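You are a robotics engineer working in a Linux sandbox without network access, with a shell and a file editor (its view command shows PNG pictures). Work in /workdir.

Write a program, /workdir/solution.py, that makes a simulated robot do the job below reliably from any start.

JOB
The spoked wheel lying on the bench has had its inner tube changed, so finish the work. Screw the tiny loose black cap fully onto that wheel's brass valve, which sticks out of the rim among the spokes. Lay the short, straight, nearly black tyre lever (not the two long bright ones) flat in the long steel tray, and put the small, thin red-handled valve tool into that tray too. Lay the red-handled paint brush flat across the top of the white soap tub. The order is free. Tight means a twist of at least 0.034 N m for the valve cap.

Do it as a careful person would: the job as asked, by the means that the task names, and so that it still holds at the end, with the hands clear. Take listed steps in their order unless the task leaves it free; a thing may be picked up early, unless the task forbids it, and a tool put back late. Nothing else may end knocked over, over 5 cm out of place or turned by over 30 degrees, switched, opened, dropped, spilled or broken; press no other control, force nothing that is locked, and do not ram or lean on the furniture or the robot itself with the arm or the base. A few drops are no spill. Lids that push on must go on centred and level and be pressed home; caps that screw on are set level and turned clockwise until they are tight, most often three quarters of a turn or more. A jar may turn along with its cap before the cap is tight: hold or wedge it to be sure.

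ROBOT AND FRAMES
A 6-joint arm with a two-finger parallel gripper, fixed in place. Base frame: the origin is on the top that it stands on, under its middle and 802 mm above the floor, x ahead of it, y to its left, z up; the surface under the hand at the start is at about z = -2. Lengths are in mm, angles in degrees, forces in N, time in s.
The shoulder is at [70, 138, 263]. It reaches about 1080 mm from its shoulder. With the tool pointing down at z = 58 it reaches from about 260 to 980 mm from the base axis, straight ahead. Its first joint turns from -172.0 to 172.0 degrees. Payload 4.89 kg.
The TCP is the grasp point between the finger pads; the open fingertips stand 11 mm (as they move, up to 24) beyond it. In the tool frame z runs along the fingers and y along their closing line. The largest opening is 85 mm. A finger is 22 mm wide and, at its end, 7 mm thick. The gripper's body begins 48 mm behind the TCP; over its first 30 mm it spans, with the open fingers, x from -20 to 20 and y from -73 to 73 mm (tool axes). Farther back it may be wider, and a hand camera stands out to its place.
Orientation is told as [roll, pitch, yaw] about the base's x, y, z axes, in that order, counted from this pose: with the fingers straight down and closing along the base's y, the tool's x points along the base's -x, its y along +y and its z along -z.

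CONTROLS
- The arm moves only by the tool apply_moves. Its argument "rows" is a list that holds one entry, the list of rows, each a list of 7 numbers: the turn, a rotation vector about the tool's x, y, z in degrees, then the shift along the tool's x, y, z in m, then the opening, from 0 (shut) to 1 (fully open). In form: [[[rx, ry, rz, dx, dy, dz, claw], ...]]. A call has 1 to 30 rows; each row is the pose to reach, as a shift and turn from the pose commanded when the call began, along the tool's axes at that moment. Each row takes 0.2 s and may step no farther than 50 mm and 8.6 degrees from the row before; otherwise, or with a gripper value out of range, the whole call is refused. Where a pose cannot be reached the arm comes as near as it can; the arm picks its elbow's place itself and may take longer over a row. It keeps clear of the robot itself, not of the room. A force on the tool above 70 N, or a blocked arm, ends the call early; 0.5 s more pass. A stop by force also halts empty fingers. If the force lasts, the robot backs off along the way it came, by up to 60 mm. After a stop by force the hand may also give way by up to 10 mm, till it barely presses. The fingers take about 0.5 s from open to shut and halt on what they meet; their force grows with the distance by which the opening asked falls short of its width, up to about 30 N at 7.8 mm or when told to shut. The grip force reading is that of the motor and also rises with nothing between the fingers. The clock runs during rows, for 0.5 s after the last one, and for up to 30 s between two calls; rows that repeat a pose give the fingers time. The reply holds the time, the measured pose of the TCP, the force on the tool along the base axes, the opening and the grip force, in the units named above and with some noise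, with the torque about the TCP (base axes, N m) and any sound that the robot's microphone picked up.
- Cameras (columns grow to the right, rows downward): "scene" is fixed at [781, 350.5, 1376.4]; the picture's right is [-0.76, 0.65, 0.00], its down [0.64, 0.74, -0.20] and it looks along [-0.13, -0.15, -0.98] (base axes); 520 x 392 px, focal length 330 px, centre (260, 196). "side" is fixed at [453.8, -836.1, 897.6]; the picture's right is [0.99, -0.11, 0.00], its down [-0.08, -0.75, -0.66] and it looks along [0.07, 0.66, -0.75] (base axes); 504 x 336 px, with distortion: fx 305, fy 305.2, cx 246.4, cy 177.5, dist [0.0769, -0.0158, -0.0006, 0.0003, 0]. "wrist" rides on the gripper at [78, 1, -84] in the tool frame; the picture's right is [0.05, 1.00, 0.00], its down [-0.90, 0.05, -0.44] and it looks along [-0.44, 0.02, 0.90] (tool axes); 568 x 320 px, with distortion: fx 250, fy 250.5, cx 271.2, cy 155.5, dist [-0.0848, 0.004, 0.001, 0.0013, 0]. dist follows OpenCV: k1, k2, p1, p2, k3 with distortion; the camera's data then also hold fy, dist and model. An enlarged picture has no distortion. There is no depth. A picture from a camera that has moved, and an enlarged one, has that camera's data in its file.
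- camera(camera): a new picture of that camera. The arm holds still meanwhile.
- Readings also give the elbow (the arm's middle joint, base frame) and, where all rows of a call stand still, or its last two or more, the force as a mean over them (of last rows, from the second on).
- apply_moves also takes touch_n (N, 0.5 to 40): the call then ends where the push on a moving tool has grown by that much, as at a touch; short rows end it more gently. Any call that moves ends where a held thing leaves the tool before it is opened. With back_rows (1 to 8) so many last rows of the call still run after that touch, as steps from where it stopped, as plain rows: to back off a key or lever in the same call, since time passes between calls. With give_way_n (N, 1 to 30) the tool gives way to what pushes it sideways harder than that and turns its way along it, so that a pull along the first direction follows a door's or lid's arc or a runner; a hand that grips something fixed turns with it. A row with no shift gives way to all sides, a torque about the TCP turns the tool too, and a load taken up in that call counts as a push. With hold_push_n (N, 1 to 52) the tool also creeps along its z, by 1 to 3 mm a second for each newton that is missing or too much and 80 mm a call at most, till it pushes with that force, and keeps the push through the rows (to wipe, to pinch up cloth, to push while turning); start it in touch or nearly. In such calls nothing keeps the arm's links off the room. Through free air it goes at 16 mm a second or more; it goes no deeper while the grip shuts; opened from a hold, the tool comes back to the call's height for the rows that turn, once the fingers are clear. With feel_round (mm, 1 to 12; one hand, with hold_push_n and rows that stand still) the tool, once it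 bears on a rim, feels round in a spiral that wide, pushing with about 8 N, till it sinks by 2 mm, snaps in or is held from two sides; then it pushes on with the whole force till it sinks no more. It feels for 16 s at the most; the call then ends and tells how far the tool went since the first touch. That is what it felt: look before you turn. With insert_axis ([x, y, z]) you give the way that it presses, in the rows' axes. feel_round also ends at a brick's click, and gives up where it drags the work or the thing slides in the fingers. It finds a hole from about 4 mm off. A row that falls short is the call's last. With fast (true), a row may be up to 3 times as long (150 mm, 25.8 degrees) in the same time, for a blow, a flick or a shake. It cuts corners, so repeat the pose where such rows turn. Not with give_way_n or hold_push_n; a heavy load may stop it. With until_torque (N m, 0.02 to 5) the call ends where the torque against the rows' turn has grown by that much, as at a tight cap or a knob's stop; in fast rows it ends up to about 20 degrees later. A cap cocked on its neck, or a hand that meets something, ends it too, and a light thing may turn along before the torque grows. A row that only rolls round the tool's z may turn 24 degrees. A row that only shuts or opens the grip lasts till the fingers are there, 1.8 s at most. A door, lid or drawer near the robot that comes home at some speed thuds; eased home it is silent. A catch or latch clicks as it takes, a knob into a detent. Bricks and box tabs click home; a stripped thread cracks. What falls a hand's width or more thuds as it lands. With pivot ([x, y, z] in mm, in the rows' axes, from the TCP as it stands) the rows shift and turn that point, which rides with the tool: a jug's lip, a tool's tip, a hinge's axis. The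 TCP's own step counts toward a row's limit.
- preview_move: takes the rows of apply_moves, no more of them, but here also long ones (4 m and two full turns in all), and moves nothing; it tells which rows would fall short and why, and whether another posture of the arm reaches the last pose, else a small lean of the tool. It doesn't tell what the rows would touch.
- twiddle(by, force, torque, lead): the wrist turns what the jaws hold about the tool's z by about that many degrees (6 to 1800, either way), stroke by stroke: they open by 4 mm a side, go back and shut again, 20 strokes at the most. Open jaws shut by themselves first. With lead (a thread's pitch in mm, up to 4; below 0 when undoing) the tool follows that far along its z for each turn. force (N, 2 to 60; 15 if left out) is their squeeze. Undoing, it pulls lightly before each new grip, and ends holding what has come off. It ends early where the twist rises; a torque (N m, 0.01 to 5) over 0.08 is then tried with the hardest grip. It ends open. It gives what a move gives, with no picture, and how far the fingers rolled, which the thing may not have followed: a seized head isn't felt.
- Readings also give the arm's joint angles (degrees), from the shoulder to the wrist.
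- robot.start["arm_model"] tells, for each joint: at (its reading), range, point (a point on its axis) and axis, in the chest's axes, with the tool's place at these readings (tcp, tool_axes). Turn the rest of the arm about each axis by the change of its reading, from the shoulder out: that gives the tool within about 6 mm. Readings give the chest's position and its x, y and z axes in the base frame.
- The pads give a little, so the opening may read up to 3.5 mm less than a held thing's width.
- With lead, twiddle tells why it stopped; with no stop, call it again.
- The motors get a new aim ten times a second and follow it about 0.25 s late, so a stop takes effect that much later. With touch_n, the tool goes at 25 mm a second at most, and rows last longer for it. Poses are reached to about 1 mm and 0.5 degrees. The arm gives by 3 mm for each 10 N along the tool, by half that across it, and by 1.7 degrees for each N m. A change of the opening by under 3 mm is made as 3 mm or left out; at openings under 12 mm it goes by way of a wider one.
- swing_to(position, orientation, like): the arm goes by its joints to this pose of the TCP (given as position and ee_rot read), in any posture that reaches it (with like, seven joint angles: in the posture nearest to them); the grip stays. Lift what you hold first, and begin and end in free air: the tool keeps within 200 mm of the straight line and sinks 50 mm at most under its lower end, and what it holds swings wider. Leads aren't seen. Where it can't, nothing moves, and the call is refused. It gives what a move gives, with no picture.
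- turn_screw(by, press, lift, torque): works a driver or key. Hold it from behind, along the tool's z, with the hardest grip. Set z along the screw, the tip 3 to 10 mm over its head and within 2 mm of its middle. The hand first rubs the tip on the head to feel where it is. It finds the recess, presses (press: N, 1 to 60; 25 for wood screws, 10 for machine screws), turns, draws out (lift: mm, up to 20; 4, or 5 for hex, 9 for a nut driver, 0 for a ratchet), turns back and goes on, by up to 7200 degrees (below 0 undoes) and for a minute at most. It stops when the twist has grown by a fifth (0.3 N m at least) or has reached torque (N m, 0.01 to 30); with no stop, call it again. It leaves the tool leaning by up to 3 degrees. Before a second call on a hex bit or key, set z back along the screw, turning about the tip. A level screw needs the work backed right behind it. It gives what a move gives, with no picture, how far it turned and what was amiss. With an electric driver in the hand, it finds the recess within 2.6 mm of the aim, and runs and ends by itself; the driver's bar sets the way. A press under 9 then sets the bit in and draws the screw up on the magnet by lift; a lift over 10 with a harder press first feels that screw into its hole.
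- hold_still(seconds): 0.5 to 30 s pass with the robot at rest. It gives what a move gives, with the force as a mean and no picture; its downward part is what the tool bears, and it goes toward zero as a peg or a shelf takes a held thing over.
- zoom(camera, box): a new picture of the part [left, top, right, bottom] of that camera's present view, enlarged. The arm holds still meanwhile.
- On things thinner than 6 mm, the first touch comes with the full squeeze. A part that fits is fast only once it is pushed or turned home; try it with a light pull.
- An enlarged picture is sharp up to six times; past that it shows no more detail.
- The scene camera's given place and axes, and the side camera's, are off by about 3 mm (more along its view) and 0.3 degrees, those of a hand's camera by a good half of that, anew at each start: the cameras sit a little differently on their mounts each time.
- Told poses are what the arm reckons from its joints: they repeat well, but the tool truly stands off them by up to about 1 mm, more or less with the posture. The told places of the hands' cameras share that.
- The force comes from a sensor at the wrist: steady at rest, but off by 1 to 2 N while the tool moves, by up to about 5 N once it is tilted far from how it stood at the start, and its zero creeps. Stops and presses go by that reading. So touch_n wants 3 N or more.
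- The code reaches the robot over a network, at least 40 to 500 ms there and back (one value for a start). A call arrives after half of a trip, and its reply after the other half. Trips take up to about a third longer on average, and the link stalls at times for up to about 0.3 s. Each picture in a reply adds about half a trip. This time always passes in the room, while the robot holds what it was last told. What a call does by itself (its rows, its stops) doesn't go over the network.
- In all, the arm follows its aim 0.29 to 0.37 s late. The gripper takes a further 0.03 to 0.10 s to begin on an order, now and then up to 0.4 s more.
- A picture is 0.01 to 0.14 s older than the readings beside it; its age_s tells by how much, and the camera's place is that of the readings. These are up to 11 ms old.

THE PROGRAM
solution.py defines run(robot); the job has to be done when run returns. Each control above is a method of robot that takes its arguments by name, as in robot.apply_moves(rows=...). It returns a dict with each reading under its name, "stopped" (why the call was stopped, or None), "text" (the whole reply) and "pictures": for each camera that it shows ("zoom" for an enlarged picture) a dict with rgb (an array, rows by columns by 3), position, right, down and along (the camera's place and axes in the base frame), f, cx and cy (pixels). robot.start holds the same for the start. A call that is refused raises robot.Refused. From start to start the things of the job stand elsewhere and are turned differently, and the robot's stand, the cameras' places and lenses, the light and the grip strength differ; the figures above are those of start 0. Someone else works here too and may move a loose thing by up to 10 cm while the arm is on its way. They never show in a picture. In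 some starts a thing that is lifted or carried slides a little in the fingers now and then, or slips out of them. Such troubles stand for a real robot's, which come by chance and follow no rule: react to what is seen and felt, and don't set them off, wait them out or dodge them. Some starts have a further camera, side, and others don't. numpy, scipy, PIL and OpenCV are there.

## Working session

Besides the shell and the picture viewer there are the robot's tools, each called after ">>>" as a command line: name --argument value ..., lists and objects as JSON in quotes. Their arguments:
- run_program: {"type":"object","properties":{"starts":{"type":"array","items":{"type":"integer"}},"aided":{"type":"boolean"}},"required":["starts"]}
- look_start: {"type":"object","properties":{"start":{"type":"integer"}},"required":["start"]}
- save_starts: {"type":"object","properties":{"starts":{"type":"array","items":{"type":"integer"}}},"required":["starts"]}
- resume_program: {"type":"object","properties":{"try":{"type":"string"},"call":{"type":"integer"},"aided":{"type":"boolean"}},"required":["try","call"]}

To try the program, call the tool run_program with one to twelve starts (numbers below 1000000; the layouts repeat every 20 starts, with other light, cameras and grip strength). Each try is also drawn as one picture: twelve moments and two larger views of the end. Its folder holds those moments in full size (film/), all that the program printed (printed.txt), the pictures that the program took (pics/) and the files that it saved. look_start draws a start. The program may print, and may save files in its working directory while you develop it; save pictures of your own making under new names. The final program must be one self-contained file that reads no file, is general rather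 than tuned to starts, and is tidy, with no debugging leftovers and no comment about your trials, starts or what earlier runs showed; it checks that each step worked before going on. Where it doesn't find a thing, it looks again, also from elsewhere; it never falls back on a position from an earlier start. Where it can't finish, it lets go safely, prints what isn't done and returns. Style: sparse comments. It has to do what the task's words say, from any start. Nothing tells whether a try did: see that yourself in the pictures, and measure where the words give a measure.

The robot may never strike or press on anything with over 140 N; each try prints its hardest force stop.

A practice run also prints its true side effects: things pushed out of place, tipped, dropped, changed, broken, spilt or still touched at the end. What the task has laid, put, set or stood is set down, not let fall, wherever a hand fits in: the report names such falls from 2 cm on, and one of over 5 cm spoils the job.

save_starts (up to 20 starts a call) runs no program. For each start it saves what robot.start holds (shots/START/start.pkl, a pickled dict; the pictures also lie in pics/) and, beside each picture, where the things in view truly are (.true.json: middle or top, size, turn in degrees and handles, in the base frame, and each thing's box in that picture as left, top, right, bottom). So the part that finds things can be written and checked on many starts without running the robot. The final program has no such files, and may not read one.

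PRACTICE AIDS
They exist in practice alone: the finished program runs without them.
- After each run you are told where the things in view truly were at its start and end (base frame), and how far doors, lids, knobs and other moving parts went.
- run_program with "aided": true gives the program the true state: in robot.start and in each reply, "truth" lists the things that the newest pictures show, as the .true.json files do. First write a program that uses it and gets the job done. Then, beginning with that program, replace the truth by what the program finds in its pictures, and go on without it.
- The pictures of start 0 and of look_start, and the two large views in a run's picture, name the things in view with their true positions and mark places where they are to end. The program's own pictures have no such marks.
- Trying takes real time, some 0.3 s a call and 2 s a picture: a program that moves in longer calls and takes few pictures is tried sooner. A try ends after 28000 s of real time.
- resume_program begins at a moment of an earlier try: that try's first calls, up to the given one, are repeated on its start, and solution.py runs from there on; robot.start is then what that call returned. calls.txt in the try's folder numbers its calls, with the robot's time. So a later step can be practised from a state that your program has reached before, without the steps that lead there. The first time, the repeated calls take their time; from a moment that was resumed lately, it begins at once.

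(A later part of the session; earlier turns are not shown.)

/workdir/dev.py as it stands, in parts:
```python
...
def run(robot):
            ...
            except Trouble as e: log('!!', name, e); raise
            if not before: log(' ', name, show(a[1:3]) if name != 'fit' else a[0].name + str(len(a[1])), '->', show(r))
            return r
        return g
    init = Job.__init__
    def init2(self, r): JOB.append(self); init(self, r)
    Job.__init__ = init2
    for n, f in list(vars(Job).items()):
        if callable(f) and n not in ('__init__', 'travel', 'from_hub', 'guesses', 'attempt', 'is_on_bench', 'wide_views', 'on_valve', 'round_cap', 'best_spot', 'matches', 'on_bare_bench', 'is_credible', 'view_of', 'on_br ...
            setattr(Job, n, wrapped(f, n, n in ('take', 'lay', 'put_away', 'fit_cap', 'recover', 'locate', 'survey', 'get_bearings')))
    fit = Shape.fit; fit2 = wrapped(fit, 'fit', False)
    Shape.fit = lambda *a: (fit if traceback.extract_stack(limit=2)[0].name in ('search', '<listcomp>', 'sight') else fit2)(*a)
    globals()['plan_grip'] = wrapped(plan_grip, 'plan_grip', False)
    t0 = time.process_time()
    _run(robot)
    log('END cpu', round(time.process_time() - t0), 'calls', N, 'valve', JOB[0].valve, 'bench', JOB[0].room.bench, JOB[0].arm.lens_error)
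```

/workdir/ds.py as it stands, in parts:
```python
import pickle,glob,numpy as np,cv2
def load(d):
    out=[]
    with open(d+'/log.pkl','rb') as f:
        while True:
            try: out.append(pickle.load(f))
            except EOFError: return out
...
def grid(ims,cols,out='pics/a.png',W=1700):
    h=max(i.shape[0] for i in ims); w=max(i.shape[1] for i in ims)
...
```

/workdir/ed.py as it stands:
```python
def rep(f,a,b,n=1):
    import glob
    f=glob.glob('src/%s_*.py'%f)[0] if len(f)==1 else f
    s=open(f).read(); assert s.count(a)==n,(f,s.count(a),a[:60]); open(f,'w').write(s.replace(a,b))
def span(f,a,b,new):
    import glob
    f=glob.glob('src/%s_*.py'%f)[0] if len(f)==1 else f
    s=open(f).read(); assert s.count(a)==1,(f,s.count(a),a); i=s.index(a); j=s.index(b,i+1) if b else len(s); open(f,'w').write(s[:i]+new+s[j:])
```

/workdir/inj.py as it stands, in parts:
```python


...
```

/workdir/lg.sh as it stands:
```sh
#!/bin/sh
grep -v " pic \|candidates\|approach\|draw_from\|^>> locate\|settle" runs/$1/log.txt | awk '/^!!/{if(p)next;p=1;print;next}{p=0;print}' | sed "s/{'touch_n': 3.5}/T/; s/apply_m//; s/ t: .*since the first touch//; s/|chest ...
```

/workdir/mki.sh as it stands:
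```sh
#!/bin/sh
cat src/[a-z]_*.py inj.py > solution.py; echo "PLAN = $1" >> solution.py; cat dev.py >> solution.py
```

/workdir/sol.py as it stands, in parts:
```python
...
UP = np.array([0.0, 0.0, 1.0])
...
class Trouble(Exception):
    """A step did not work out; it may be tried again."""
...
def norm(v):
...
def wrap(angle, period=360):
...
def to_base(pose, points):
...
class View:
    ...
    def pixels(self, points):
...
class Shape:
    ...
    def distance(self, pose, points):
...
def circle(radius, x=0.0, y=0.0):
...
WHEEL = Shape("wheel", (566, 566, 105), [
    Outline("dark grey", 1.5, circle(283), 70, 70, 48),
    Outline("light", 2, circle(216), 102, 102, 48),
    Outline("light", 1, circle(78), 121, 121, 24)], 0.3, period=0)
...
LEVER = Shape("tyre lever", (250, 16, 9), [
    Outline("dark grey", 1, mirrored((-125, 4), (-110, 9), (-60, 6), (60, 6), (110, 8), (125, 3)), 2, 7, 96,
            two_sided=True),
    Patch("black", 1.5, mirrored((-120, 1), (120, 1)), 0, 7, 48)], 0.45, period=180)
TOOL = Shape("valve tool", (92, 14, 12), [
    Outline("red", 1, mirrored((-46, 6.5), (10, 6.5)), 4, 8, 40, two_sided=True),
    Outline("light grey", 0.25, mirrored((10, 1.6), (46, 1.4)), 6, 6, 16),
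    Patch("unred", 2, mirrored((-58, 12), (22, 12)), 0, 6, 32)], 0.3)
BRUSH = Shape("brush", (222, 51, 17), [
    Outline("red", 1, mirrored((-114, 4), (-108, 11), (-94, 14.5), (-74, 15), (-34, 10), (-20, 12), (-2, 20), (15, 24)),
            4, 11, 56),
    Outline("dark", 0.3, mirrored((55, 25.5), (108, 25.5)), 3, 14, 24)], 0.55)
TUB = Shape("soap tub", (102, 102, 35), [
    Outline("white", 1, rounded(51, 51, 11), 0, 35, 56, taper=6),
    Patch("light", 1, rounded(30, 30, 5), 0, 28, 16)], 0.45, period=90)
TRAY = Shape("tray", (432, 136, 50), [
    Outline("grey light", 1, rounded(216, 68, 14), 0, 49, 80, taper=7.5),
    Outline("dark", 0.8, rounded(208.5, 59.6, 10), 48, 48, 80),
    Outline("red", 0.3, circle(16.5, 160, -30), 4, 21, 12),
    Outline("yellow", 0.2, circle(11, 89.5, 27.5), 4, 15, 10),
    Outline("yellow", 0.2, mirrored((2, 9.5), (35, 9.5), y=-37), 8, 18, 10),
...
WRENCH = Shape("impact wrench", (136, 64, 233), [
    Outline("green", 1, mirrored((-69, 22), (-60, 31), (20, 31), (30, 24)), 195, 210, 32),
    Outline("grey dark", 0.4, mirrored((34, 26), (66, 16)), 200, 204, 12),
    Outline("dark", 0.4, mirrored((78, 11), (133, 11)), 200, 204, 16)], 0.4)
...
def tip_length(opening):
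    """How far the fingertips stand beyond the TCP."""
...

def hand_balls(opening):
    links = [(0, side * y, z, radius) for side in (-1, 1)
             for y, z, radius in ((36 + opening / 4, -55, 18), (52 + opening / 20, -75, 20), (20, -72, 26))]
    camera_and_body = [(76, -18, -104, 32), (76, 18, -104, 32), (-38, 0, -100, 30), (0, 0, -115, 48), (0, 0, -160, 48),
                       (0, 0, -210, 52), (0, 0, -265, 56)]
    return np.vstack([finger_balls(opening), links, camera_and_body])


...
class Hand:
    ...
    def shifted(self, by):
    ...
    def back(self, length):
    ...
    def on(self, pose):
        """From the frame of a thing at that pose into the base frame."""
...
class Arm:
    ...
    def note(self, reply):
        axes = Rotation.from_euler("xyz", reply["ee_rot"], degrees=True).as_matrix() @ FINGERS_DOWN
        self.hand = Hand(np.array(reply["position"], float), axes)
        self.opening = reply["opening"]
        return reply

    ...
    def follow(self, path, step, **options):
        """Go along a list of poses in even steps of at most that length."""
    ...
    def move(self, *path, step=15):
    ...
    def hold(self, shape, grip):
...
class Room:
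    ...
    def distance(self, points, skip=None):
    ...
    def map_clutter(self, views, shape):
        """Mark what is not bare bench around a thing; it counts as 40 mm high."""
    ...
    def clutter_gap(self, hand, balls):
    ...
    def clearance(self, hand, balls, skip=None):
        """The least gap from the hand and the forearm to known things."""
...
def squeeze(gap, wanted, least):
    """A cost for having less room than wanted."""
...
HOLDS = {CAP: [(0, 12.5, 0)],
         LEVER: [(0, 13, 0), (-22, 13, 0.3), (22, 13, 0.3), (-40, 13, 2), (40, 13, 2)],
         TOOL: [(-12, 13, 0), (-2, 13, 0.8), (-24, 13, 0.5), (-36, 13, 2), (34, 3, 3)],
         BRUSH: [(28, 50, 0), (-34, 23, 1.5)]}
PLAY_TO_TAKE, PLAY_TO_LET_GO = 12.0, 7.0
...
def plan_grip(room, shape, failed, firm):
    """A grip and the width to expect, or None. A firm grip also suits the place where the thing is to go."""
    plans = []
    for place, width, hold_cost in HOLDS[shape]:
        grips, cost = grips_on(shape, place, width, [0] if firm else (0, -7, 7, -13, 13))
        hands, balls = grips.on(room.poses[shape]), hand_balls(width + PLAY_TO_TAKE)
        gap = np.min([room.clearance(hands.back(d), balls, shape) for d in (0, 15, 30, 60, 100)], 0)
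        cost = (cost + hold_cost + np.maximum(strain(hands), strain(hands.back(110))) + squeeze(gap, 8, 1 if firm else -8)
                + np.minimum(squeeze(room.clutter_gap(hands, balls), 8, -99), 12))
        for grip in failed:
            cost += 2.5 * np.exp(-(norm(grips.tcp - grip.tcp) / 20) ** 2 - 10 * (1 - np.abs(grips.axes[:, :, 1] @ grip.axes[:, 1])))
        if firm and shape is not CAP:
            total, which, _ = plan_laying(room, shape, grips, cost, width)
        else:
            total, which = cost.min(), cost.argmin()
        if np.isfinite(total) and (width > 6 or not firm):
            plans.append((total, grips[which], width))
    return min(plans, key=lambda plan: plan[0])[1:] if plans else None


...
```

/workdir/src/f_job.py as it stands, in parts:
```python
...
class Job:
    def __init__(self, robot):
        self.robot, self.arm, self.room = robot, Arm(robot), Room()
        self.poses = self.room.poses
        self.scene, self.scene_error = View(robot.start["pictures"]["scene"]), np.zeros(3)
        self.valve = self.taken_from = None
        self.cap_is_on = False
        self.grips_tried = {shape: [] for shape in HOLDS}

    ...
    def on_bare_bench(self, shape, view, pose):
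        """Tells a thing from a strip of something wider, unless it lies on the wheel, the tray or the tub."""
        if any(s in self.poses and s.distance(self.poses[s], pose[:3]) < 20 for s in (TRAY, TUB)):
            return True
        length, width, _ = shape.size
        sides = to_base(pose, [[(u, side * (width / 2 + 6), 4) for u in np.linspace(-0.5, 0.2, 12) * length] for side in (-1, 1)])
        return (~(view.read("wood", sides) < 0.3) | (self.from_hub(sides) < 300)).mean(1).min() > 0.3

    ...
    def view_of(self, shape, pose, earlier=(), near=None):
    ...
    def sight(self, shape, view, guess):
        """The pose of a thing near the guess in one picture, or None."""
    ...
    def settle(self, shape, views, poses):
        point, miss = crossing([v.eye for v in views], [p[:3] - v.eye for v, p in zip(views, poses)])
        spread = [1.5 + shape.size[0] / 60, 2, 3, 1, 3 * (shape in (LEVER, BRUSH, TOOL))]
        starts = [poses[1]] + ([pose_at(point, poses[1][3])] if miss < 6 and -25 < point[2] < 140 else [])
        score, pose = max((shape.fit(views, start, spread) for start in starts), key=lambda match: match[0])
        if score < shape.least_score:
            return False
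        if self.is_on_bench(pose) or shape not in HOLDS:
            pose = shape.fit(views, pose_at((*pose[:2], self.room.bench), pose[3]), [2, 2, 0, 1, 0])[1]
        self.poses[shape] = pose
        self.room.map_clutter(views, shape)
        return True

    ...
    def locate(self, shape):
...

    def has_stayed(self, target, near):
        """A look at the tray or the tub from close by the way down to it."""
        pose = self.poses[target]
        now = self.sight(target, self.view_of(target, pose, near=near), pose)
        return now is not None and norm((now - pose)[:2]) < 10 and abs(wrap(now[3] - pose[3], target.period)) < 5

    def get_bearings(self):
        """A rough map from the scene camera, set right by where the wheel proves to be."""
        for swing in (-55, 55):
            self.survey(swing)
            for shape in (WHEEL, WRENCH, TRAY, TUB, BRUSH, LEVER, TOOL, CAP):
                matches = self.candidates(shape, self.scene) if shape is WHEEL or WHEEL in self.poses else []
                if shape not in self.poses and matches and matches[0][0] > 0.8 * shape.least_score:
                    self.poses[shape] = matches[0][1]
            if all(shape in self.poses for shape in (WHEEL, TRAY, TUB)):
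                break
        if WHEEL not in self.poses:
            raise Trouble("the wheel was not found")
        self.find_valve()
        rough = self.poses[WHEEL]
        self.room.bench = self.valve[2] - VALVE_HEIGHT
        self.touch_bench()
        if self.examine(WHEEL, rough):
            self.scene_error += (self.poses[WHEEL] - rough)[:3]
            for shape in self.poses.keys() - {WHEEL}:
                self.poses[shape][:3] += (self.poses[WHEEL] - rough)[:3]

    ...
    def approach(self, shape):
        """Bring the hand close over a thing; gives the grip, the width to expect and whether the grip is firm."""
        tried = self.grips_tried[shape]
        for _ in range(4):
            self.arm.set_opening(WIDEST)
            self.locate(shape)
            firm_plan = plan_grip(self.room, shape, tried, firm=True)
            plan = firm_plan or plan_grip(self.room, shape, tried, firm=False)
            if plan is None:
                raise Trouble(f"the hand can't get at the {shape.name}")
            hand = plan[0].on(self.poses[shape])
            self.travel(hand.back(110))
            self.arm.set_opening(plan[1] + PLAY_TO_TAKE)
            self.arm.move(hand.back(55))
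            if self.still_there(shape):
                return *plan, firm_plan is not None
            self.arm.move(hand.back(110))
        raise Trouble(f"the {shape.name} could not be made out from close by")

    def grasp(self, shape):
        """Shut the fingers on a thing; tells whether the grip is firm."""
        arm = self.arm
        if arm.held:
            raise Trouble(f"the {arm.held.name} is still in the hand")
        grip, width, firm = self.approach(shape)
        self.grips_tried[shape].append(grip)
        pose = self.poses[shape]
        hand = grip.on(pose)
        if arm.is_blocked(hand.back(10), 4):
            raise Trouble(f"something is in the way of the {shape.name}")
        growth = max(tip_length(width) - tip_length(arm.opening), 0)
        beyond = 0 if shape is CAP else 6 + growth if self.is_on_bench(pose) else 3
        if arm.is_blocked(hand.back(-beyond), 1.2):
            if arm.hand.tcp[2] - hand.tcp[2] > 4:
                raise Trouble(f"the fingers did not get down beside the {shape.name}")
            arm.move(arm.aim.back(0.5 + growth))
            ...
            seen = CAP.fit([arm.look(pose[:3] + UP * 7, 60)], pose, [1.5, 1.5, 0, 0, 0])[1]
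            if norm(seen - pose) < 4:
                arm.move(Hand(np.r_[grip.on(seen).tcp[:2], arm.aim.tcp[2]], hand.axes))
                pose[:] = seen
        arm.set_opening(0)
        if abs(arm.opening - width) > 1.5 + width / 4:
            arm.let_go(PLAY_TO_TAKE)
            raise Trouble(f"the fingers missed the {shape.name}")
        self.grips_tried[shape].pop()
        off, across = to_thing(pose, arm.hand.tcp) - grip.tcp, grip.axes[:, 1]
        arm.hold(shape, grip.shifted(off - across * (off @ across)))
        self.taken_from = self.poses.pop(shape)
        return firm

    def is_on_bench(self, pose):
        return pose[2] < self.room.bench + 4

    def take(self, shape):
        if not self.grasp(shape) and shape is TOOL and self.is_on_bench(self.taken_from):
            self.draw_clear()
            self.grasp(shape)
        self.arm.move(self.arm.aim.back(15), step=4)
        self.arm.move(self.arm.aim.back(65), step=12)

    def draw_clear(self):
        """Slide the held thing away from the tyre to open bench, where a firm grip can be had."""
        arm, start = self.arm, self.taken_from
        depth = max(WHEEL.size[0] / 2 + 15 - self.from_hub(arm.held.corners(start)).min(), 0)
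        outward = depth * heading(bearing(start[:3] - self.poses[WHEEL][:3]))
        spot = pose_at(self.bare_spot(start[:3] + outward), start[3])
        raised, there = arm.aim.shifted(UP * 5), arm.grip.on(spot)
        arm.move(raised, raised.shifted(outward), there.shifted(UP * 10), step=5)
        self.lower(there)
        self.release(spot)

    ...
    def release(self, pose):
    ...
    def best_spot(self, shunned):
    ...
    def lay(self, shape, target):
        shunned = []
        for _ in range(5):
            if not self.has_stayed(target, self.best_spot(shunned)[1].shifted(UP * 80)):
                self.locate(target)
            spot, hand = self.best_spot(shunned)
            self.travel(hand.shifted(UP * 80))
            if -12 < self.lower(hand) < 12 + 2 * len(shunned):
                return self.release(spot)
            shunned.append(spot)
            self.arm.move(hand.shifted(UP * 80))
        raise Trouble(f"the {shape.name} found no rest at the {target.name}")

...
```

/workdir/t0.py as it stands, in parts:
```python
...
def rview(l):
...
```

```bash
cd /workdir && cat > sh.sh <<'EOF'
#!/bin/sh
# from the n-th take on
./lg.sh $1 | awk -v n=$2 '/^>> take/{k++} k>=n' | grep -v "fit tray\|sight (tray\|examine (tray" | sed 's/ \[[-0-9., ]*\] F/ F/' | head -${3:-40} | cut -c1-120
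EOF
chmod +x sh.sh; ./sh.sh 015_start11 2 28; echo; ./sh.sh 015_start14 2 42
```

```text
>> take (tyre lever)
 #58 3 [828.6, 268.8, 133.6] F [-0.1, -0.1, -0.7] o 85.1 
 #59 10 [873.3, 287.1, 154.4] F [0.3, -0.8, -0.2] o 85.1 
 sight (tyre lever, .) -> [961. 296.7 -1.5 52. 0. ]
 #61 7 [917.6, 178.9, 111.0] F [0.1, -0.1, -0.2] o 85.1 
 sight (tyre lever, .) -> [942.5 281. -1.5 52.3 0. ]
 fit tyre lever2 -> (0.68, [937.9 270.7 3.1 48.1 6.5])
 examine (tyre lever, [965.5 245.3 -1.5 0. 0. ]) -> True
 plan_grip (tyre lever, ()) -> None
 plan_grip (tyre lever, ()) -> (H[20.3 2.9 28.4] z[ 13 -12 -98], 13)
 #63 15 [919.6, 274.2, 138.9] F [0.1, 0.1, -0.3] o 85.1 
 #64 3 [919.7, 274.2, 138.8] F [0.1, 0.1, -0.5] o 25.6 
 #65 4 [933.1, 279.5, 86.1] F [0.1, -0.2, 0.1] o 25.6 
 still_there (tyre lever) -> True
 #67 12 T [944.3, 284.1, 43.2] F [-0.7, 0.1, -0.1] o 25.6 
 #68 11 T [947.8, 285.9, 31.1] F [0.6, -0.3, 0.6] o 25.6 STOP row 11: touch 
 #69 1 T [947.9, 285.8, 31.2] F [0.5, -0.5, 0.5] o 25.6 
 #70 3 [947.7, 286.0, 31.2] F [0.8, 2.7, 0.3] o 10.9 
 grasp (tyre lever) -> False
 #71 4 [944.4, 284.2, 41.8] F [1.1, -0.2, -10.7] o 12.0 
 #72 2 [944.4, 284.3, 42.2] F [0.5, -0.9, -10.6] o 12.0 
 #73 2 [943.9, 283.2, 45.5] F [-0.5, 0.1, -10.7] o 12.5 
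 #74 6 [926.3, 277.7, 110.5] F [0.5, -0.2, -12.6] o 12.8 
>> lay (tyre lever, tray)
!! lay the place for the tyre lever is out of reach with this grip
>> recover ()
 #75 9 [909.2, 271.1, 178.1] F [0.6, -0.5, -12.4] o 12.5 
 #76 9 [947.4, 286.1, 102.9] F [0.0, -0.1, -12.4] o 12.0 

>> take (tyre lever)
 #60 3 [608.7, 696.0, 225.3] F [0.5, 0.5, -1.1] o 84.8 
 #61 13 [618.8, 636.9, 164.2] F [-0.2, 0.2, -0.3] o 84.8 
 sight (tyre lever, .) -> [563.2 629.8 0.3 83.4 0. ]
 #63 6 [500.5, 622.8, 132.2] F [1.2, -0.1, -0.5] o 84.8 
 sight (tyre lever, .) -> [616.5 727.1 0.3 74.5 0. ]
 fit tyre lever2 -> (0.36, [613.3 722.3 3.1 75.5 1.2])
 #65 7 [630.3, 566.4, 99.5] F [0.6, 0.0, -0.8] o 84.8 
 sight (tyre lever, .) -> [612.5 739. 0.3 72.8 0. ]
 fit tyre lever2 -> (0.63, [606.8 721.2 12. 73.2 -1.9])
 fit tyre lever2 -> (0.63, [606.8 721.2 12. 73.1 -1.9])
 examine (tyre lever, [608.4 702.2 0.3 0. 0. ]) -> True
 plan_grip (tyre lever, ()) -> (H[18.6 0. 27. ] z[ 26 0 -97], 13)
 #67 13 [605.6, 715.7, 145.6] F [0.7, -0.2, -0.9] o 84.8 
 #68 3 [605.7, 715.7, 145.8] F [0.9, 0.1, -0.9] o 25.6 
 #69 4 [608.5, 728.5, 91.9] F [0.9, 0.6, -0.9] o 25.6 
 still_there (tyre lever) -> True
 #71 12 T [612.2, 737.9, 47.9] F [1.4, 0.0, -0.7] o 25.6 
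 #72 11 T [612.9, 739.7, 36.0] F [1.7, 0.0, -0.1] o 25.6 
 #73 3 [613.0, 739.8, 36.1] F [1.5, 0.1, -0.9] o 14.4 
 grasp (tyre lever) -> True
 #74 4 [612.0, 737.3, 49.7] F [2.3, 0.4, -3.1] o 14.4 
 #75 6 [607.3, 723.0, 113.3] F [1.0, 0.3, -3.3] o 14.4 
>> lay (tyre lever, tray)
 #76 14 [606.1, 697.2, 224.5] F [0.9, 0.2, -3.4] o 14.4 
 has_stayed (tray, H[612.2 725.2 121.1] z[ 3 26 -97]) -> True
 #78 15 [611.8, 724.8, 121.0] F [0.9, -0.8, -2.0] o 14.4 
 #79 14 T [612.7, 725.8, 54.4] F [1.8, 0.2, -1.0] o 14.4 
 #80 22 T [611.5, 725.5, 38.9] F [1.0, 0.4, -0.8] o 14.4 STOP row 15: touch 
 #81 10 T [611.8, 725.7, 38.9] F [1.1, -0.6, 0.8] o 14.4 STOP row 4: touch 
 lower (H[612.2 725.2 41.1] z[ 3 26 -97]) -> -2.18
 #82 3 [611.9, 725.7, 38.8] F [1.1, 0.0, 0.5] o 22.4 
 #83 6 [612.0, 725.6, 58.3] F [0.8, -0.5, -1.4] o 22.4 
 #84 5 [612.4, 724.6, 118.9] F [0.7, -0.3, -0.9] o 22.4 
 #85 3 [612.3, 724.5, 119.0] F [1.1, 0.1, -0.6] o 85.1 
 release ([609.9 706.6 16.3 83.2 0. ]) -> None
 #86 11 [642.2, 651.3, 164.7] F [-0.3, -0.3, 0.6] o 85.1 
 #88 7 [575.5, 747.7, 172.1] F [0.6, 0.4, -0.4] o 85.1 
 fit tyre lever2 -> (0.67, [607.1 698.5 11.5 83.3 1.6])
 fit tyre lever2 -> (0.67, [607.1 698.5 11.5 83.3 1.6])
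 lies_right (tyre lever, tray) -> True
 #90 9 [604.7, 639.5, 304.4] F [0.0, 0.1, 0.4] o 85.1 
```

```bash
cd /workdir && cat > v11.py <<'EOF'
from t0 import *
import sys
S={s.name:s for s in (WHEEL,TRAY,TUB,WRENCH,*HOLDS)}
ims=[]
for a in sys.argv[1:]:
    d,ks=a.split(':'); L=[l for l in load('runs/'+d) if 'still_there' in l['stack']]
    for k in map(int,ks.split(',')):
        l=L[k]; v=rview(l); im=(255*(v.rgb/255)**.7).astype(np.uint8)
        sh=min((s for s in HOLDS if s.name in l['poses']),key=lambda s:norm(l['poses'][s.name][:3]-l['hand'][0]-55*l['hand'][1][:,2]))
        for s in (LEVER,TOOL,BRUSH):
          if s.name in l['poses']:
            for o in s.outlines:
              if not isinstance(o,Patch):
                for q in v.pixels(to_base(l['poses'][s.name],o.points+UP*o.high)): cv2.circle(im,tuple(np.round(q).astype(int).tolist()),1,(0,255,255),-1)
        cv2.putText(im,'%s %d #%d'%(d,k,l['n']),(3,14),0,.5,(0,255,0),1); ims.append(im)
grid(ims,3)
EOF
python v11.py 015_start11:1 015_start12:1,3 015_start13:1,7,8 015_start14:1,3,5
```

```text
(no output)
```

View /workdir/pics/a.png

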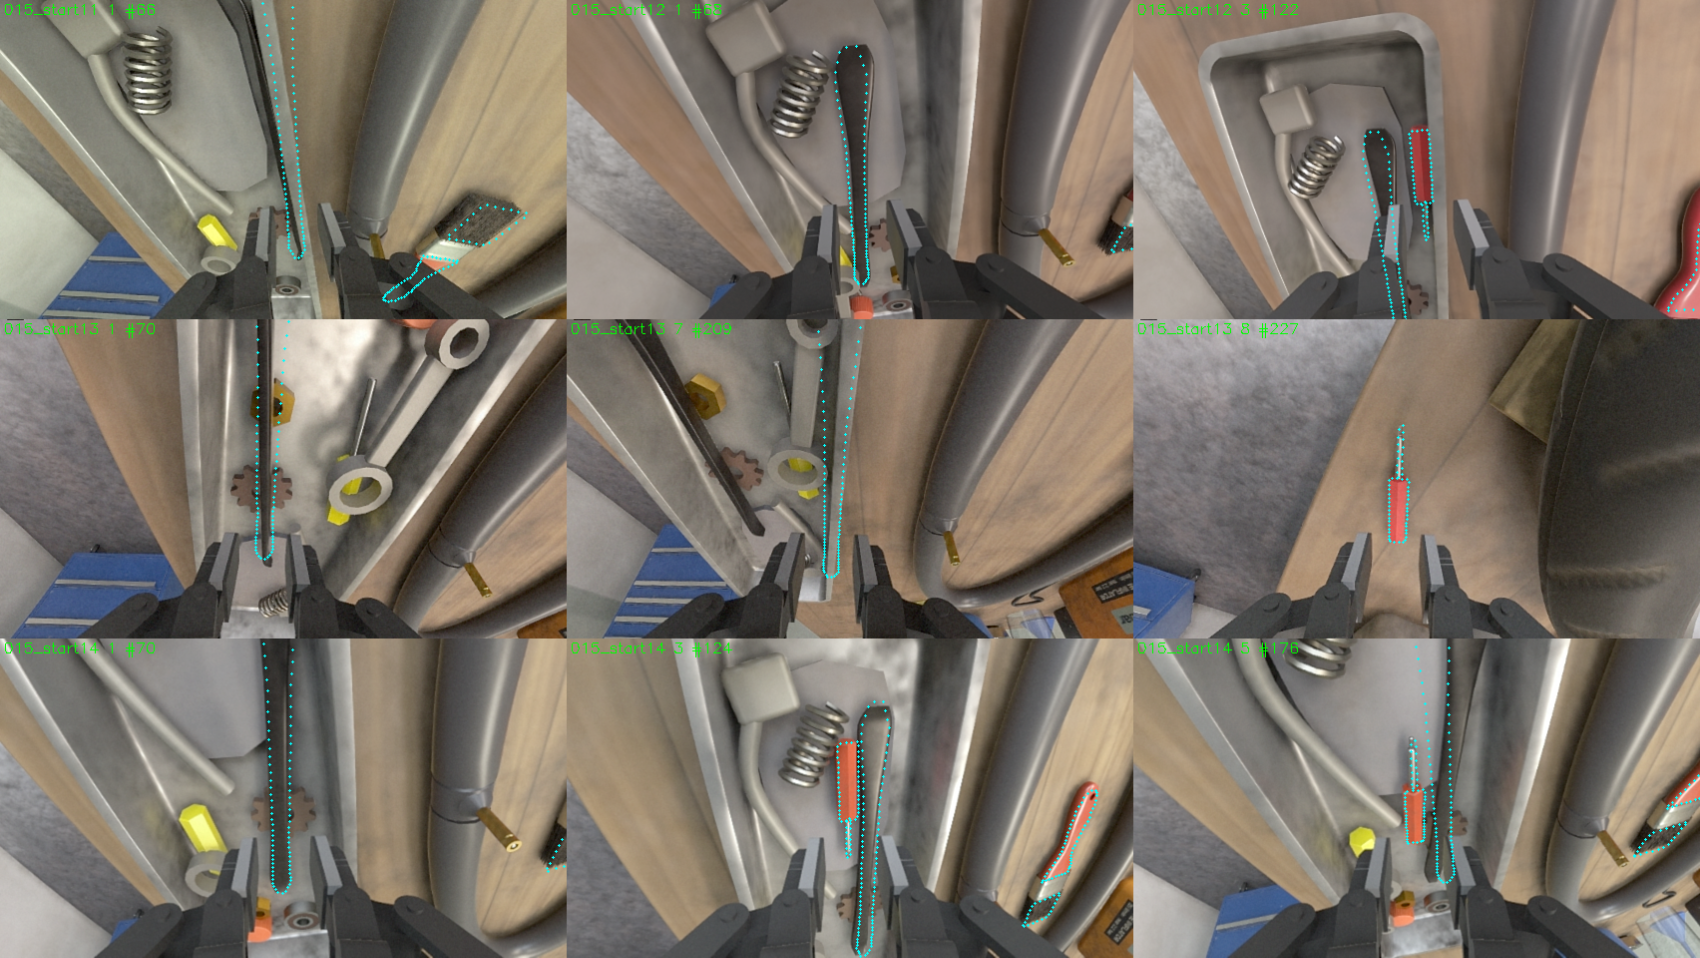

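```bash
cd /workdir && grep -E "examine \(tray|^!! grasp|approach|release" runs/015_start13/log.txt | cut -c1-120 | head -50; ./lg.sh 015_start11 | awk '/take \(brush/{p=1} p' | head -24 | cut -c1-140; ./lg.sh 012_start63 | awk '/take \(brush/{p=1} p' | sed -n 8,22p | cut -c1-140
```

```text
  examine (tray, [1035.5   57.1   -4.3  208.6    0. ]) -> True
  approach (tyre lever) -> (H[-3.4  0.  27. ] z[ 26   0 -97], 13, True)
  examine (tray, [1039.    57.6   -4.3  209.     0. ]) -> True
  approach (tyre lever) -> (H[35.   0.  27.4] z[ 38   0 -92], 13, True)
!! grasp the fingers missed the tyre lever
  examine (tray, [1039.1   57.1   -4.3  209.     0. ]) -> True
  approach (tyre lever) -> (H[-3.4  0.  27. ] z[ 26   0 -97], 13, True)
!! grasp the fingers missed the tyre lever
  examine (tray, [1041.2   58.7   -4.3  208.9    0. ]) -> True
  approach (tyre lever) -> (H[17.   0.  27.4] z[ 38   0 -92], 13, True)
!! grasp the fingers missed the tyre lever
  examine (tray, [1041.5   58.6   -4.3  209.     0. ]) -> True
  approach (tyre lever) -> (H[-46.5   0.   27.3] z[ 50   0 -87], 13, True)
!! grasp the fingers missed the tyre lever
  examine (tray, [1041.4   58.6   -4.3  209.     0. ]) -> True
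  approach (tyre lever) -> (H[-5.   0.  27.4] z[ 38   0 -92], 13, True)
!! grasp the fingers missed the tyre lever
  examine (tray, [1041.8   57.4   -4.3  208.8    0. ]) -> True
  approach (valve tool) -> (H[-10.3  -0.   26.2] z[-13   0 -99], 13, True)
  examine (tray, [1042.6   57.    -4.3  209.6    0. ]) -> True
  approach (valve tool) -> (H[-22.3   2.9  28.4] z[-13 -12 -98], 13, False)
!! grasp something is in the way of the valve tool
  examine (tray, [1041.    56.2   -4.3  209.6    0. ]) -> True
  approach (valve tool) -> (H[-20.6   2.8  29.2] z[-26 -12 -96], 13, False)
!! grasp something is in the way of the valve tool
  examine (tray, [1043.5   57.5   -4.3  209.4    0. ]) -> True
  approach (valve tool) -> (H[30.7 -2.8 28.4] z[ 26  12 -96], 3, False)
  release ([962.   12.9  -0.3 379.5   0. ]) -> None
  examine (tray, [1042.9   57.3   -4.3  209.5    0. ]) -> True
  approach (valve tool) -> (H[30.7  0.  26.8] z[ 26   0 -97], 3, False)
  release ([ 854.  -169.1   -4.3   20.6    0. ]) -> None
  approach (valve tool) -> (H[-0.3  0.  26.2] z[-13   0 -99], 13, True)
!! grasp the fingers did not get down beside the valve tool
  examine (tray, [1040.9   53.6   -4.3  210.3    0. ]) -> True
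  approach (valve tool) -> (H[-20.6   0.   27. ] z[-26   0 -97], 13, False)
!! grasp something is in the way of the valve tool
  examine (tray, [971.1 -55.2  -4.3 219.9   0. ]) -> True
  approach (valve tool) -> (H[-22.3   0.   26.2] z[-13   0 -99], 13, False)
!! grasp something is in the way of the valve tool
  examine (tray, [970.  -55.3  -4.3 219.9   0. ]) -> True
  approach (valve tool) -> (H[-22.3   0.   26.2] z[-13   0 -99], 13, False)
!! grasp something is in the way of the valve tool
  examine (tray, [969.8 -55.1  -4.3 219.9   0. ]) -> True
  approach (valve tool) -> (H[-20.6   0.   27. ] z[-26   0 -97], 13, False)
!! grasp something is in the way of the valve tool
  approach (brush) -> (H[28.   0.  21.9] z[   0    0 -100], 50, True)
  approach (brush) -> (H[25.4  0.  24. ] z[ 26   0 -97], 50, True)
  release ([396.  293.6  30.7 305.7   0. ]) -> None
>> take (brush)
 #392 21 [919.4, 454.5, 223.9] [28.5, 9.7, -77.2] F [0.1, 0.4, -0.2] o 85.1 
 sight (brush, .) -> [869. 380.6 -1.5 218.9 0. ]
 #394 10 [817.0, 269.5, 120.0] [0.0, 0.1, -40.0] F [0.1, -0.3, 0.1] o 85.1 
 sight (brush, .) -> [869.6 382.2 -1.5 218.5 0. ]
 fit brush2 -> (0.73, [870. 382.7 2.1 218.4 2.8])
 fit brush2 -> (0.73, [870. 382.8 2.1 218.4 2.8])
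 fit brush2 -> (0.69, [869. 381.5 -1.5 218.6 0. ])
 examine (brush, [929.6 504.2 -1.5 211.2 0. ]) -> True
 plan_grip (brush, ()) -> (H[-30.7 -0. 26.8] z[-26 0 -97], 23)
 #396 12 [871.0, 383.7, 132.1] [-0.1, -15.0, 38.6] F [0.2, -0.2, 0.1] o 85.1 
 #397 3 [870.9, 383.5, 131.9] [-0.1, -15.0, 38.5] F [0.1, -0.3, 0.4] o 34.7 
 #398 4 [881.6, 392.2, 78.9] [-0.1, -14.9, 38.6] F [-0.1, -0.2, -0.1] o 34.7 
 still_there (brush) -> True
 #400 12 T [889.6, 398.6, 43.1] [-0.2, -15.0, 38.6] F [-1.1, 0.5, 1.1] o 34.7 STOP row 12: touch 
 #401 5 T [889.9, 398.5, 42.6] [-0.2, -15.0, 38.6] F [-0.9, 0.3, 1.4] o 34.7 STOP row 4: touch 
!! grasp something is in the way of the brush
>> recover ()
 #402 9 [875.4, 385.9, 109.3] [-0.1, -15.0, 38.5] F [0.1, 0.2, -0.4] o 34.7 
 #403 19 [379.2, 250.6, 175.8] [0.4, -0.5, 44.2] F [0.1, -0.1, -0.4] o 34.7 
 sight (soap tub, .) -> [320.5 282.8 -1.5 32.7 0. ]
 #405 17 [331.6, 251.6, 126.9] [0.2, 0.1, -78.3] F [0.3, 0.2, 0.1] o 34.7 
 sight (soap tub, .) -> [319.3 285.6 -1.5 32.6 0. ]
 fit soap tub2 -> (0.88, [319.7 284.3 -5.9 32.4 0. ])
 examine (brush, [935.6 502.6 -8.9 185.6 0. ]) -> True
 plan_grip (brush, ()) -> (H[33. 0. 24.6] z[-50 0 -87], 50)
 #158 30 [892.3, 446.4, 129.8] [-26.4, -9.5, 85.2] F [-0.6, -0.2, 0.7] o 85.2 
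 #159 14 [856.1, 496.0, 118.6] [0.0, 27.8, -173.8] F [0.1, -0.5, 0.6] o 85.2 
 #160 3 [856.1, 496.1, 118.6] [-0.1, 27.8, -173.9] F [0.2, -0.6, 0.8] o 62.4 
 #161 4 [881.5, 499.2, 69.5] [0.0, 27.7, -173.9] F [-0.4, -0.4, 0.9] o 62.4 
 still_there (brush) -> True
 #163 12 T [902.0, 501.4, 30.8] [-0.2, 27.7, -174.0] F [-0.5, -0.7, 2.5] o 62.4 
 #164 11 T [908.2, 501.9, 18.3] [-0.1, 27.7, -174.5] F [-0.2, -0.5, 1.1] o 62.4 
 #165 3 [907.9, 502.2, 18.7] [0.1, 28.1, -174.4] F [-0.3, 0.0, 1.2] o 50.8 
 grasp (brush) -> True
 #166 4 [901.1, 501.7, 31.9] [-0.1, 27.9, -174.5] F [0.6, 0.0, -1.3] o 50.8 
 #167 6 [871.2, 498.3, 88.8] [-0.1, 27.9, -174.5] F [0.4, 0.1, -1.3] o 50.8 
>> lay (brush, soap tub)
 #168 30 [520.6, 166.1, 306.7] [15.4, -7.9, -35.9] F [-0.8, 0.0, -0.3] o 50.8 
```

```bash
cd /workdir && ./lg.sh 015_start13 | grep -B62 "examine (tray, \[971.1" | grep -v "fit\|sight (tray" | cut -c1-130 | head -52
```

```text
 lower (H[ 882.3 -158.4 25.2] z[ 24 9 -97]) -> -0.10
 #326 3 [881.3, -158.6, 25.3] [-0.1, -15.2, 20.5] F [-1.6, 0.1, 0.0] o 12.9 
 #327 6 [881.3, -158.5, 44.9] [-0.1, -15.2, 20.5] F [-1.1, -0.7, -0.7] o 12.9 
 #328 4 [881.8, -158.9, 105.1] [-0.1, -15.2, 20.5] F [-1.3, -0.5, -0.8] o 12.9 
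 #329 3 [881.8, -158.8, 104.9] [-0.1, -15.2, 20.5] F [-1.2, -0.9, -1.2] o 85.1 
 release ([ 854. -169.1 -4.3 20.6 0. ]) -> None
 draw_clear () -> None
 #330 3 [877.3, -154.7, 112.7] [0.2, 0.0, 30.0] F [-0.4, -0.7, -0.5] o 85.1 
 sight (valve tool, .) -> None
 #332 8 [861.2, -117.6, 93.0] [0.0, 0.2, -17.8] F [-1.0, -0.4, 0.5] o 85.1 
 sight (valve tool, .) -> [943.4 -72.4 65.7 221. 0. ]
 #334 9 [917.5, -155.5, 179.9] [-0.2, 0.0, -69.1] F [-0.1, -0.4, -0.3] o 85.1 
 sight (valve tool, .) -> [ 852.3 -171.5 -4.3 20.8 0. ]
 examine (valve tool, [ 854. -169.1 -4.3 20.6 0. ]) -> True
 plan_grip (valve tool, (H[-22.3 2.9 28.4] z[-13 -12 -98], H[-20.6 2.8 29.2] z[-26 -12 -96])) -> (H[-0.3 0. 26.2] z[-13 0 -99], 13
 #336 13 [875.4, -162.3, 135.3] [0.1, 11.0, 19.4] F [-0.2, 0.1, 0.4] o 85.1 
 #337 3 [875.5, -162.3, 135.2] [0.1, 11.0, 19.4] F [-0.1, -0.1, 0.2] o 24.4 
 #338 4 [865.1, -165.0, 81.4] [0.2, 11.0, 19.4] F [0.4, 0.1, 0.8] o 24.4 
 still_there (valve tool) -> True
 #340 12 T [857.3, -167.9, 37.0] [0.2, 11.0, 19.4] F [0.2, -0.4, 0.2] o 24.4 
 #341 11 T [857.2, -168.4, 35.0] [0.1, 11.0, 19.4] F [0.3, -0.4, 1.0] o 24.4 STOP row 5: touch 
 #342 10 T [856.8, -167.9, 34.9] [0.1, 11.0, 19.4] F [0.0, -0.3, 1.3] o 24.8 STOP row 4: touch 
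!! grasp the fingers did not get down beside the valve tool
>> recover ()
 #343 9 [869.6, -163.3, 103.7] [0.1, 11.0, 19.4] F [0.2, -0.2, -0.1] o 24.4 
 #344 16 [949.5, 106.0, 219.5] [-12.8, 7.5, 122.1] F [-1.1, -0.4, -0.5] o 24.4 
 #346 8 [985.4, -12.1, 227.3] [-13.2, 7.4, 115.1] F [-0.7, -0.1, -0.8] o 24.4 
 examine (tray, [1040.9 53.6 -4.3 210.3 0. ]) -> True
>> take (valve tool)
 #348 3 [985.6, -11.8, 227.3] [-13.2, 7.5, 115.1] F [-0.7, -0.4, -0.6] o 85.1 
 #349 10 [832.8, -103.0, 123.8] [-0.1, 0.1, 107.5] F [-0.4, -0.3, 0.2] o 85.1 
 sight (valve tool, .) -> [ 855. -168.5 1.1 21.4 0. ]
 #351 4 [900.5, -187.5, 97.6] [0.1, 0.3, 78.3] F [-1.1, 0.0, 0.6] o 85.1 
 sight (valve tool, .) -> [ 855.4 -169.2 1.1 21. 0. ]
 examine (valve tool, [ 854.1 -168.9 1.1 19.4 -3.5]) -> True
 plan_grip (valve tool, (H[-22.3 2.9 28.4] z[-13 -12 -98], H[-20.6 2.8 29.2] z[-26 -12 -96], H[-0.3 0. 26.2] z[-13 0 -99])) -> Non
 plan_grip (valve tool, (H[-22.3 2.9 28.4] z[-13 -12 -98], H[-20.6 2.8 29.2] z[-26 -12 -96], H[-0.3 0. 26.2] z[-13 0 -99])) -> (H[
 #353 8 [861.8, -164.3, 129.4] [-0.1, 15.0, 21.0] F [-0.2, 0.2, 0.3] o 85.1 
 #354 3 [861.8, -164.5, 129.0] [-0.1, 15.0, 21.2] F [0.7, 0.1, 0.5] o 25.2 
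 #355 4 [849.3, -170.0, 76.2] [-0.1, 15.0, 21.1] F [-0.4, 0.4, 1.0] o 25.2 
 still_there (valve tool) -> True
 #357 12 T [839.7, -173.6, 36.7] [-0.1, 15.0, 21.1] F [0.2, -0.3, 0.9] o 25.2 STOP row 12: touch 
 #358 3 T [839.0, -173.5, 36.8] [-0.1, 15.0, 21.2] F [0.6, -0.4, 1.0] o 25.2 STOP row 3: touch 
!! grasp something is in the way of the valve tool
>> recover ()
 #359 9 [856.0, -166.9, 104.2] [-0.1, 15.0, 21.2] F [-0.3, -0.2, 0.4] o 25.2 
 #360 13 [901.3, -93.1, 217.6] [0.0, 0.3, -65.1] F [-0.4, -0.1, -0.5] o 25.2 
 #362 25 [983.5, -12.8, 227.9] [-13.3, 7.1, 115.0] F [-0.6, 0.7, -1.3] o 25.2 
 examine (tray, [971.1 -55.2 -4.3 219.9 0. ]) -> True
```

```bash
cd /workdir && cat > e1.py <<'EOF'
from ed import *
rep('f','''        return pose[2] < self.room.bench + 4
''','''        return pose[2] < self.room.bench + 4 and not self.is_at_target(pose, 0)

    def is_at_target(self, pose, margin):
        return any(s.distance(self.poses[s], np.r_[pose[:2], self.room.bench + 20]) < margin for s in {TRAY, TUB} & self.poses.keys())
''')
rep('f','''        if any(s in self.poses and s.distance(self.poses[s], pose[:3]) < 20 for s in (TRAY, TUB)):
''','''        if self.is_at_target(pose, 20):
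''')
rep('f','''        self.arm.move(self.arm.aim.back(15), step=4)
        self.arm.move(self.arm.aim.back(65), step=12)
''','''        self.try_lift(self.arm.aim.back(15))
        self.arm.move(self.arm.aim.back(65), step=12)

    def try_lift(self, goal):
        """Lift gently, and let go again if something heavier than the thing hangs on."""
        arm, start, lightest = self.arm, self.arm.aim, self.unloaded
        arm.follow([goal], 4)
        if arm.force[2] < lightest - 6:
            arm.follow([start], 3)
            shape = arm.held
            self.release(self.taken_from)
            raise Trouble(f"the fingers caught more than the {shape.name}")
'''.replace("arm, start, lightest = self.arm, self.arm.aim, self.unloaded","arm, start = self.arm, self.arm.aim").replace("arm.force[2] < lightest - 6","self.force_unladen - arm.force[2] > 6"))
rep('f','''        self.grips_tried[shape].append(grip)
        pose = self.poses[shape]
''','''        self.grips_tried[shape].append(grip)
        pose, self.force_unladen = self.poses[shape], arm.force[2]
''')
rep('f','''        self.grips_tried[shape].pop()
''','')
rep('f','''        self.arm.move(self.arm.aim.back(65), step=12)
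''','''        self.grips_tried[shape].clear()
        self.arm.move(self.arm.aim.back(65), step=12)
''')
rep('f','''            self.draw_clear()
''','''            self.draw_clear()
            self.grips_tried[shape].clear()
''')
rep('f','''        self.cap_is_on = False
        self.grips''','''        self.cap_is_on, self.force_unladen = False, 0.0
        self.grips''')
rep('f','''        arm.move(raised, raised.shifted(outward), there.shifted(UP * 10), step=5)
''','''        self.try_lift(raised)
        arm.move(raised.shifted(outward), there.shifted(UP * 10), step=5)
''')
rep('d','''        self.opening = reply["opening"]
''','''        self.opening, self.force = reply["opening"], reply["wrist_force"]
''')
rep('d','''def hand_balls(opening):''','''def jaw_balls(opening):
    """The space between the fingers, above a flat thing that they hold."""
    return np.array([(0, y * opening, tip_length(opening) - z, 5) for y in (-0.25, 0, 0.25) for z in (22, 34)])


def hand_balls(opening):''')
rep('e','''                + np.minimum(squeeze(room.clutter_gap(hands, balls), 8, -99), 12))
''','''                + squeeze(room.clearance(hands, jaw_balls(width + PLAY_TO_TAKE), shape), 1, -2)
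                + np.minimum(squeeze(room.clutter_gap(hands, balls), 8, -99), 12))
''')
rep('f','''        shunned = []
        for _ in range(5):
''','''        shunned = [self.taken_from]
        for count in range(5):
''')
rep('f','12 + 2 * len(shunned)','12 + 2.5 * count')
rep('f','''            if not self.has_stayed(target, self.best_spot(shunned)[1].shifted(UP * 80)):
                self.locate(target)
''','''            self.look_again(target, self.best_spot(shunned)[1].shifted(UP * 80))
''')
span('f','    def has_stayed(','    def get_bearings','''    def look_again(self, target, near=None):
        """One look at the tray or the tub, and a search for it if it has been moved."""
        pose = self.poses[target]
        now = self.sight(target, self.view_of(target, pose, near=near), pose)
        if now is None or norm((now - pose)[:2]) > 10 or abs(wrap(now[3] - pose[3], target.period)) > 5:
            self.locate(target)

''')
rep('f','''            self.locate(shape)
        pose = self.poses[shape]
        middle, ends''','''            self.locate(shape)
        if target is TRAY:
            self.look_again(TRAY)
        pose = self.poses[shape]
        middle, ends''')
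rep('f','''        self.room.map_clutter(views, shape)
''','''        self.room.map_clutter(views, shape)
''')
rep('dev.py',"'on_bare_bench'","'on_bare_bench', 'is_at_target', 'try_lift'")
EOF
python e1.py; grep -c "" src/f_job.py; grep -l "has_stayed.*False\|still_there.*False" runs/01[0-4]*/log.txt; ./mki.sh "[(LEVER,TRAY,None,0),(TOOL,TRAY,1,(60,30)),(BRUSH,TUB,0.85,(30,30))]"; cat p1.py
```

```text
512
runs/010_start42/log.txt
runs/011_start44/log.txt
runs/012_start75/log.txt
from t0 import *
import json,time,sys
R=runs()
def layout(k):
    th={}
    for f in glob.glob(f'shots/{k}/pics/*.true.json'):
        for t in json.load(open(f))['things']: th[t['name']]=t
    zb=th['long steel tray']['foot_top_z'][0]
    for d in glob.glob('truth/%d.json'%k): th=json.load(open(d)); zb=th['long steel tray']['foot_top_z'][0]
    if '007_start%d'%(k+20) in R: th=R['007_start%d'%(k+20)][0][2]; zb=th['long steel tray']['foot_top_z'][0]; th={**R['007_start%d'%(k+20)][-1][2],**th}
    room=Room(); room.bench=zb
    for sh in (WHEEL,CAP,LEVER,TOOL,BRUSH,TUB,TRAY,WRENCH):
        if NAMES[sh.name] in th:
            p=tpose(th,sh)
            if sh is LEVER: p[4]=-3.5
            else: p[2]=zb
            room.poses[sh]=p
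    return room
if __name__=='__main__':
  for k in range(int(sys.argv[1]),20,2):
    room=layout(k); o='%2d '%k
    for sh in (LEVER,CAP,TOOL,BRUSH):
        if sh not in room.poses or (sh is BRUSH and TUB not in room.poses): continue
        t0=time.time()
        pl=plan_grip(room,sh,[],True)
        if not pl: o+='| LOOSE'; pl=plan_grip(room,sh,[],False)
        if not pl: o+='| FAIL '+sh.name; continue
        g,w=pl
        h=g.on(room.poses[sh]); z=g.axes[:,2]
        o+='| %s u%.0f p%.0f r%.0f q%.0f c%.0f s%.0f'%(sh.name[-4:],(g.tcp+z*23)[0],np.degrees(np.arcsin(z[0])),np.degrees(np.arcsin(z[1])),roll_of(h),min(99,room.clearance(h,hand_balls(w+17),sh)),min(99,posture_of(h).slack))
        if sh is CAP: del room.poses[sh]; continue
        c,_,spot=plan_laying(room,sh,g[None],np.zeros(1),w)
        if spot is None: continue
        h=g.on(spot); d=room.poses[TUB if sh is BRUSH else TRAY]
        o+=' >%s y%.0f q%.0f c%.0f s%.0f '%(to_thing(d,spot[:3]).round().astype(int).tolist() if sh is not BRUSH else '',wrap(spot[3]-d[3]),roll_of(h),room.clearance(h,hand_balls(w+7)[8:],sh),min(99,posture_of(h).slack))
        room.poses[sh]=spot
    print(o,'%.1fs'%(time.time()-t0))
```

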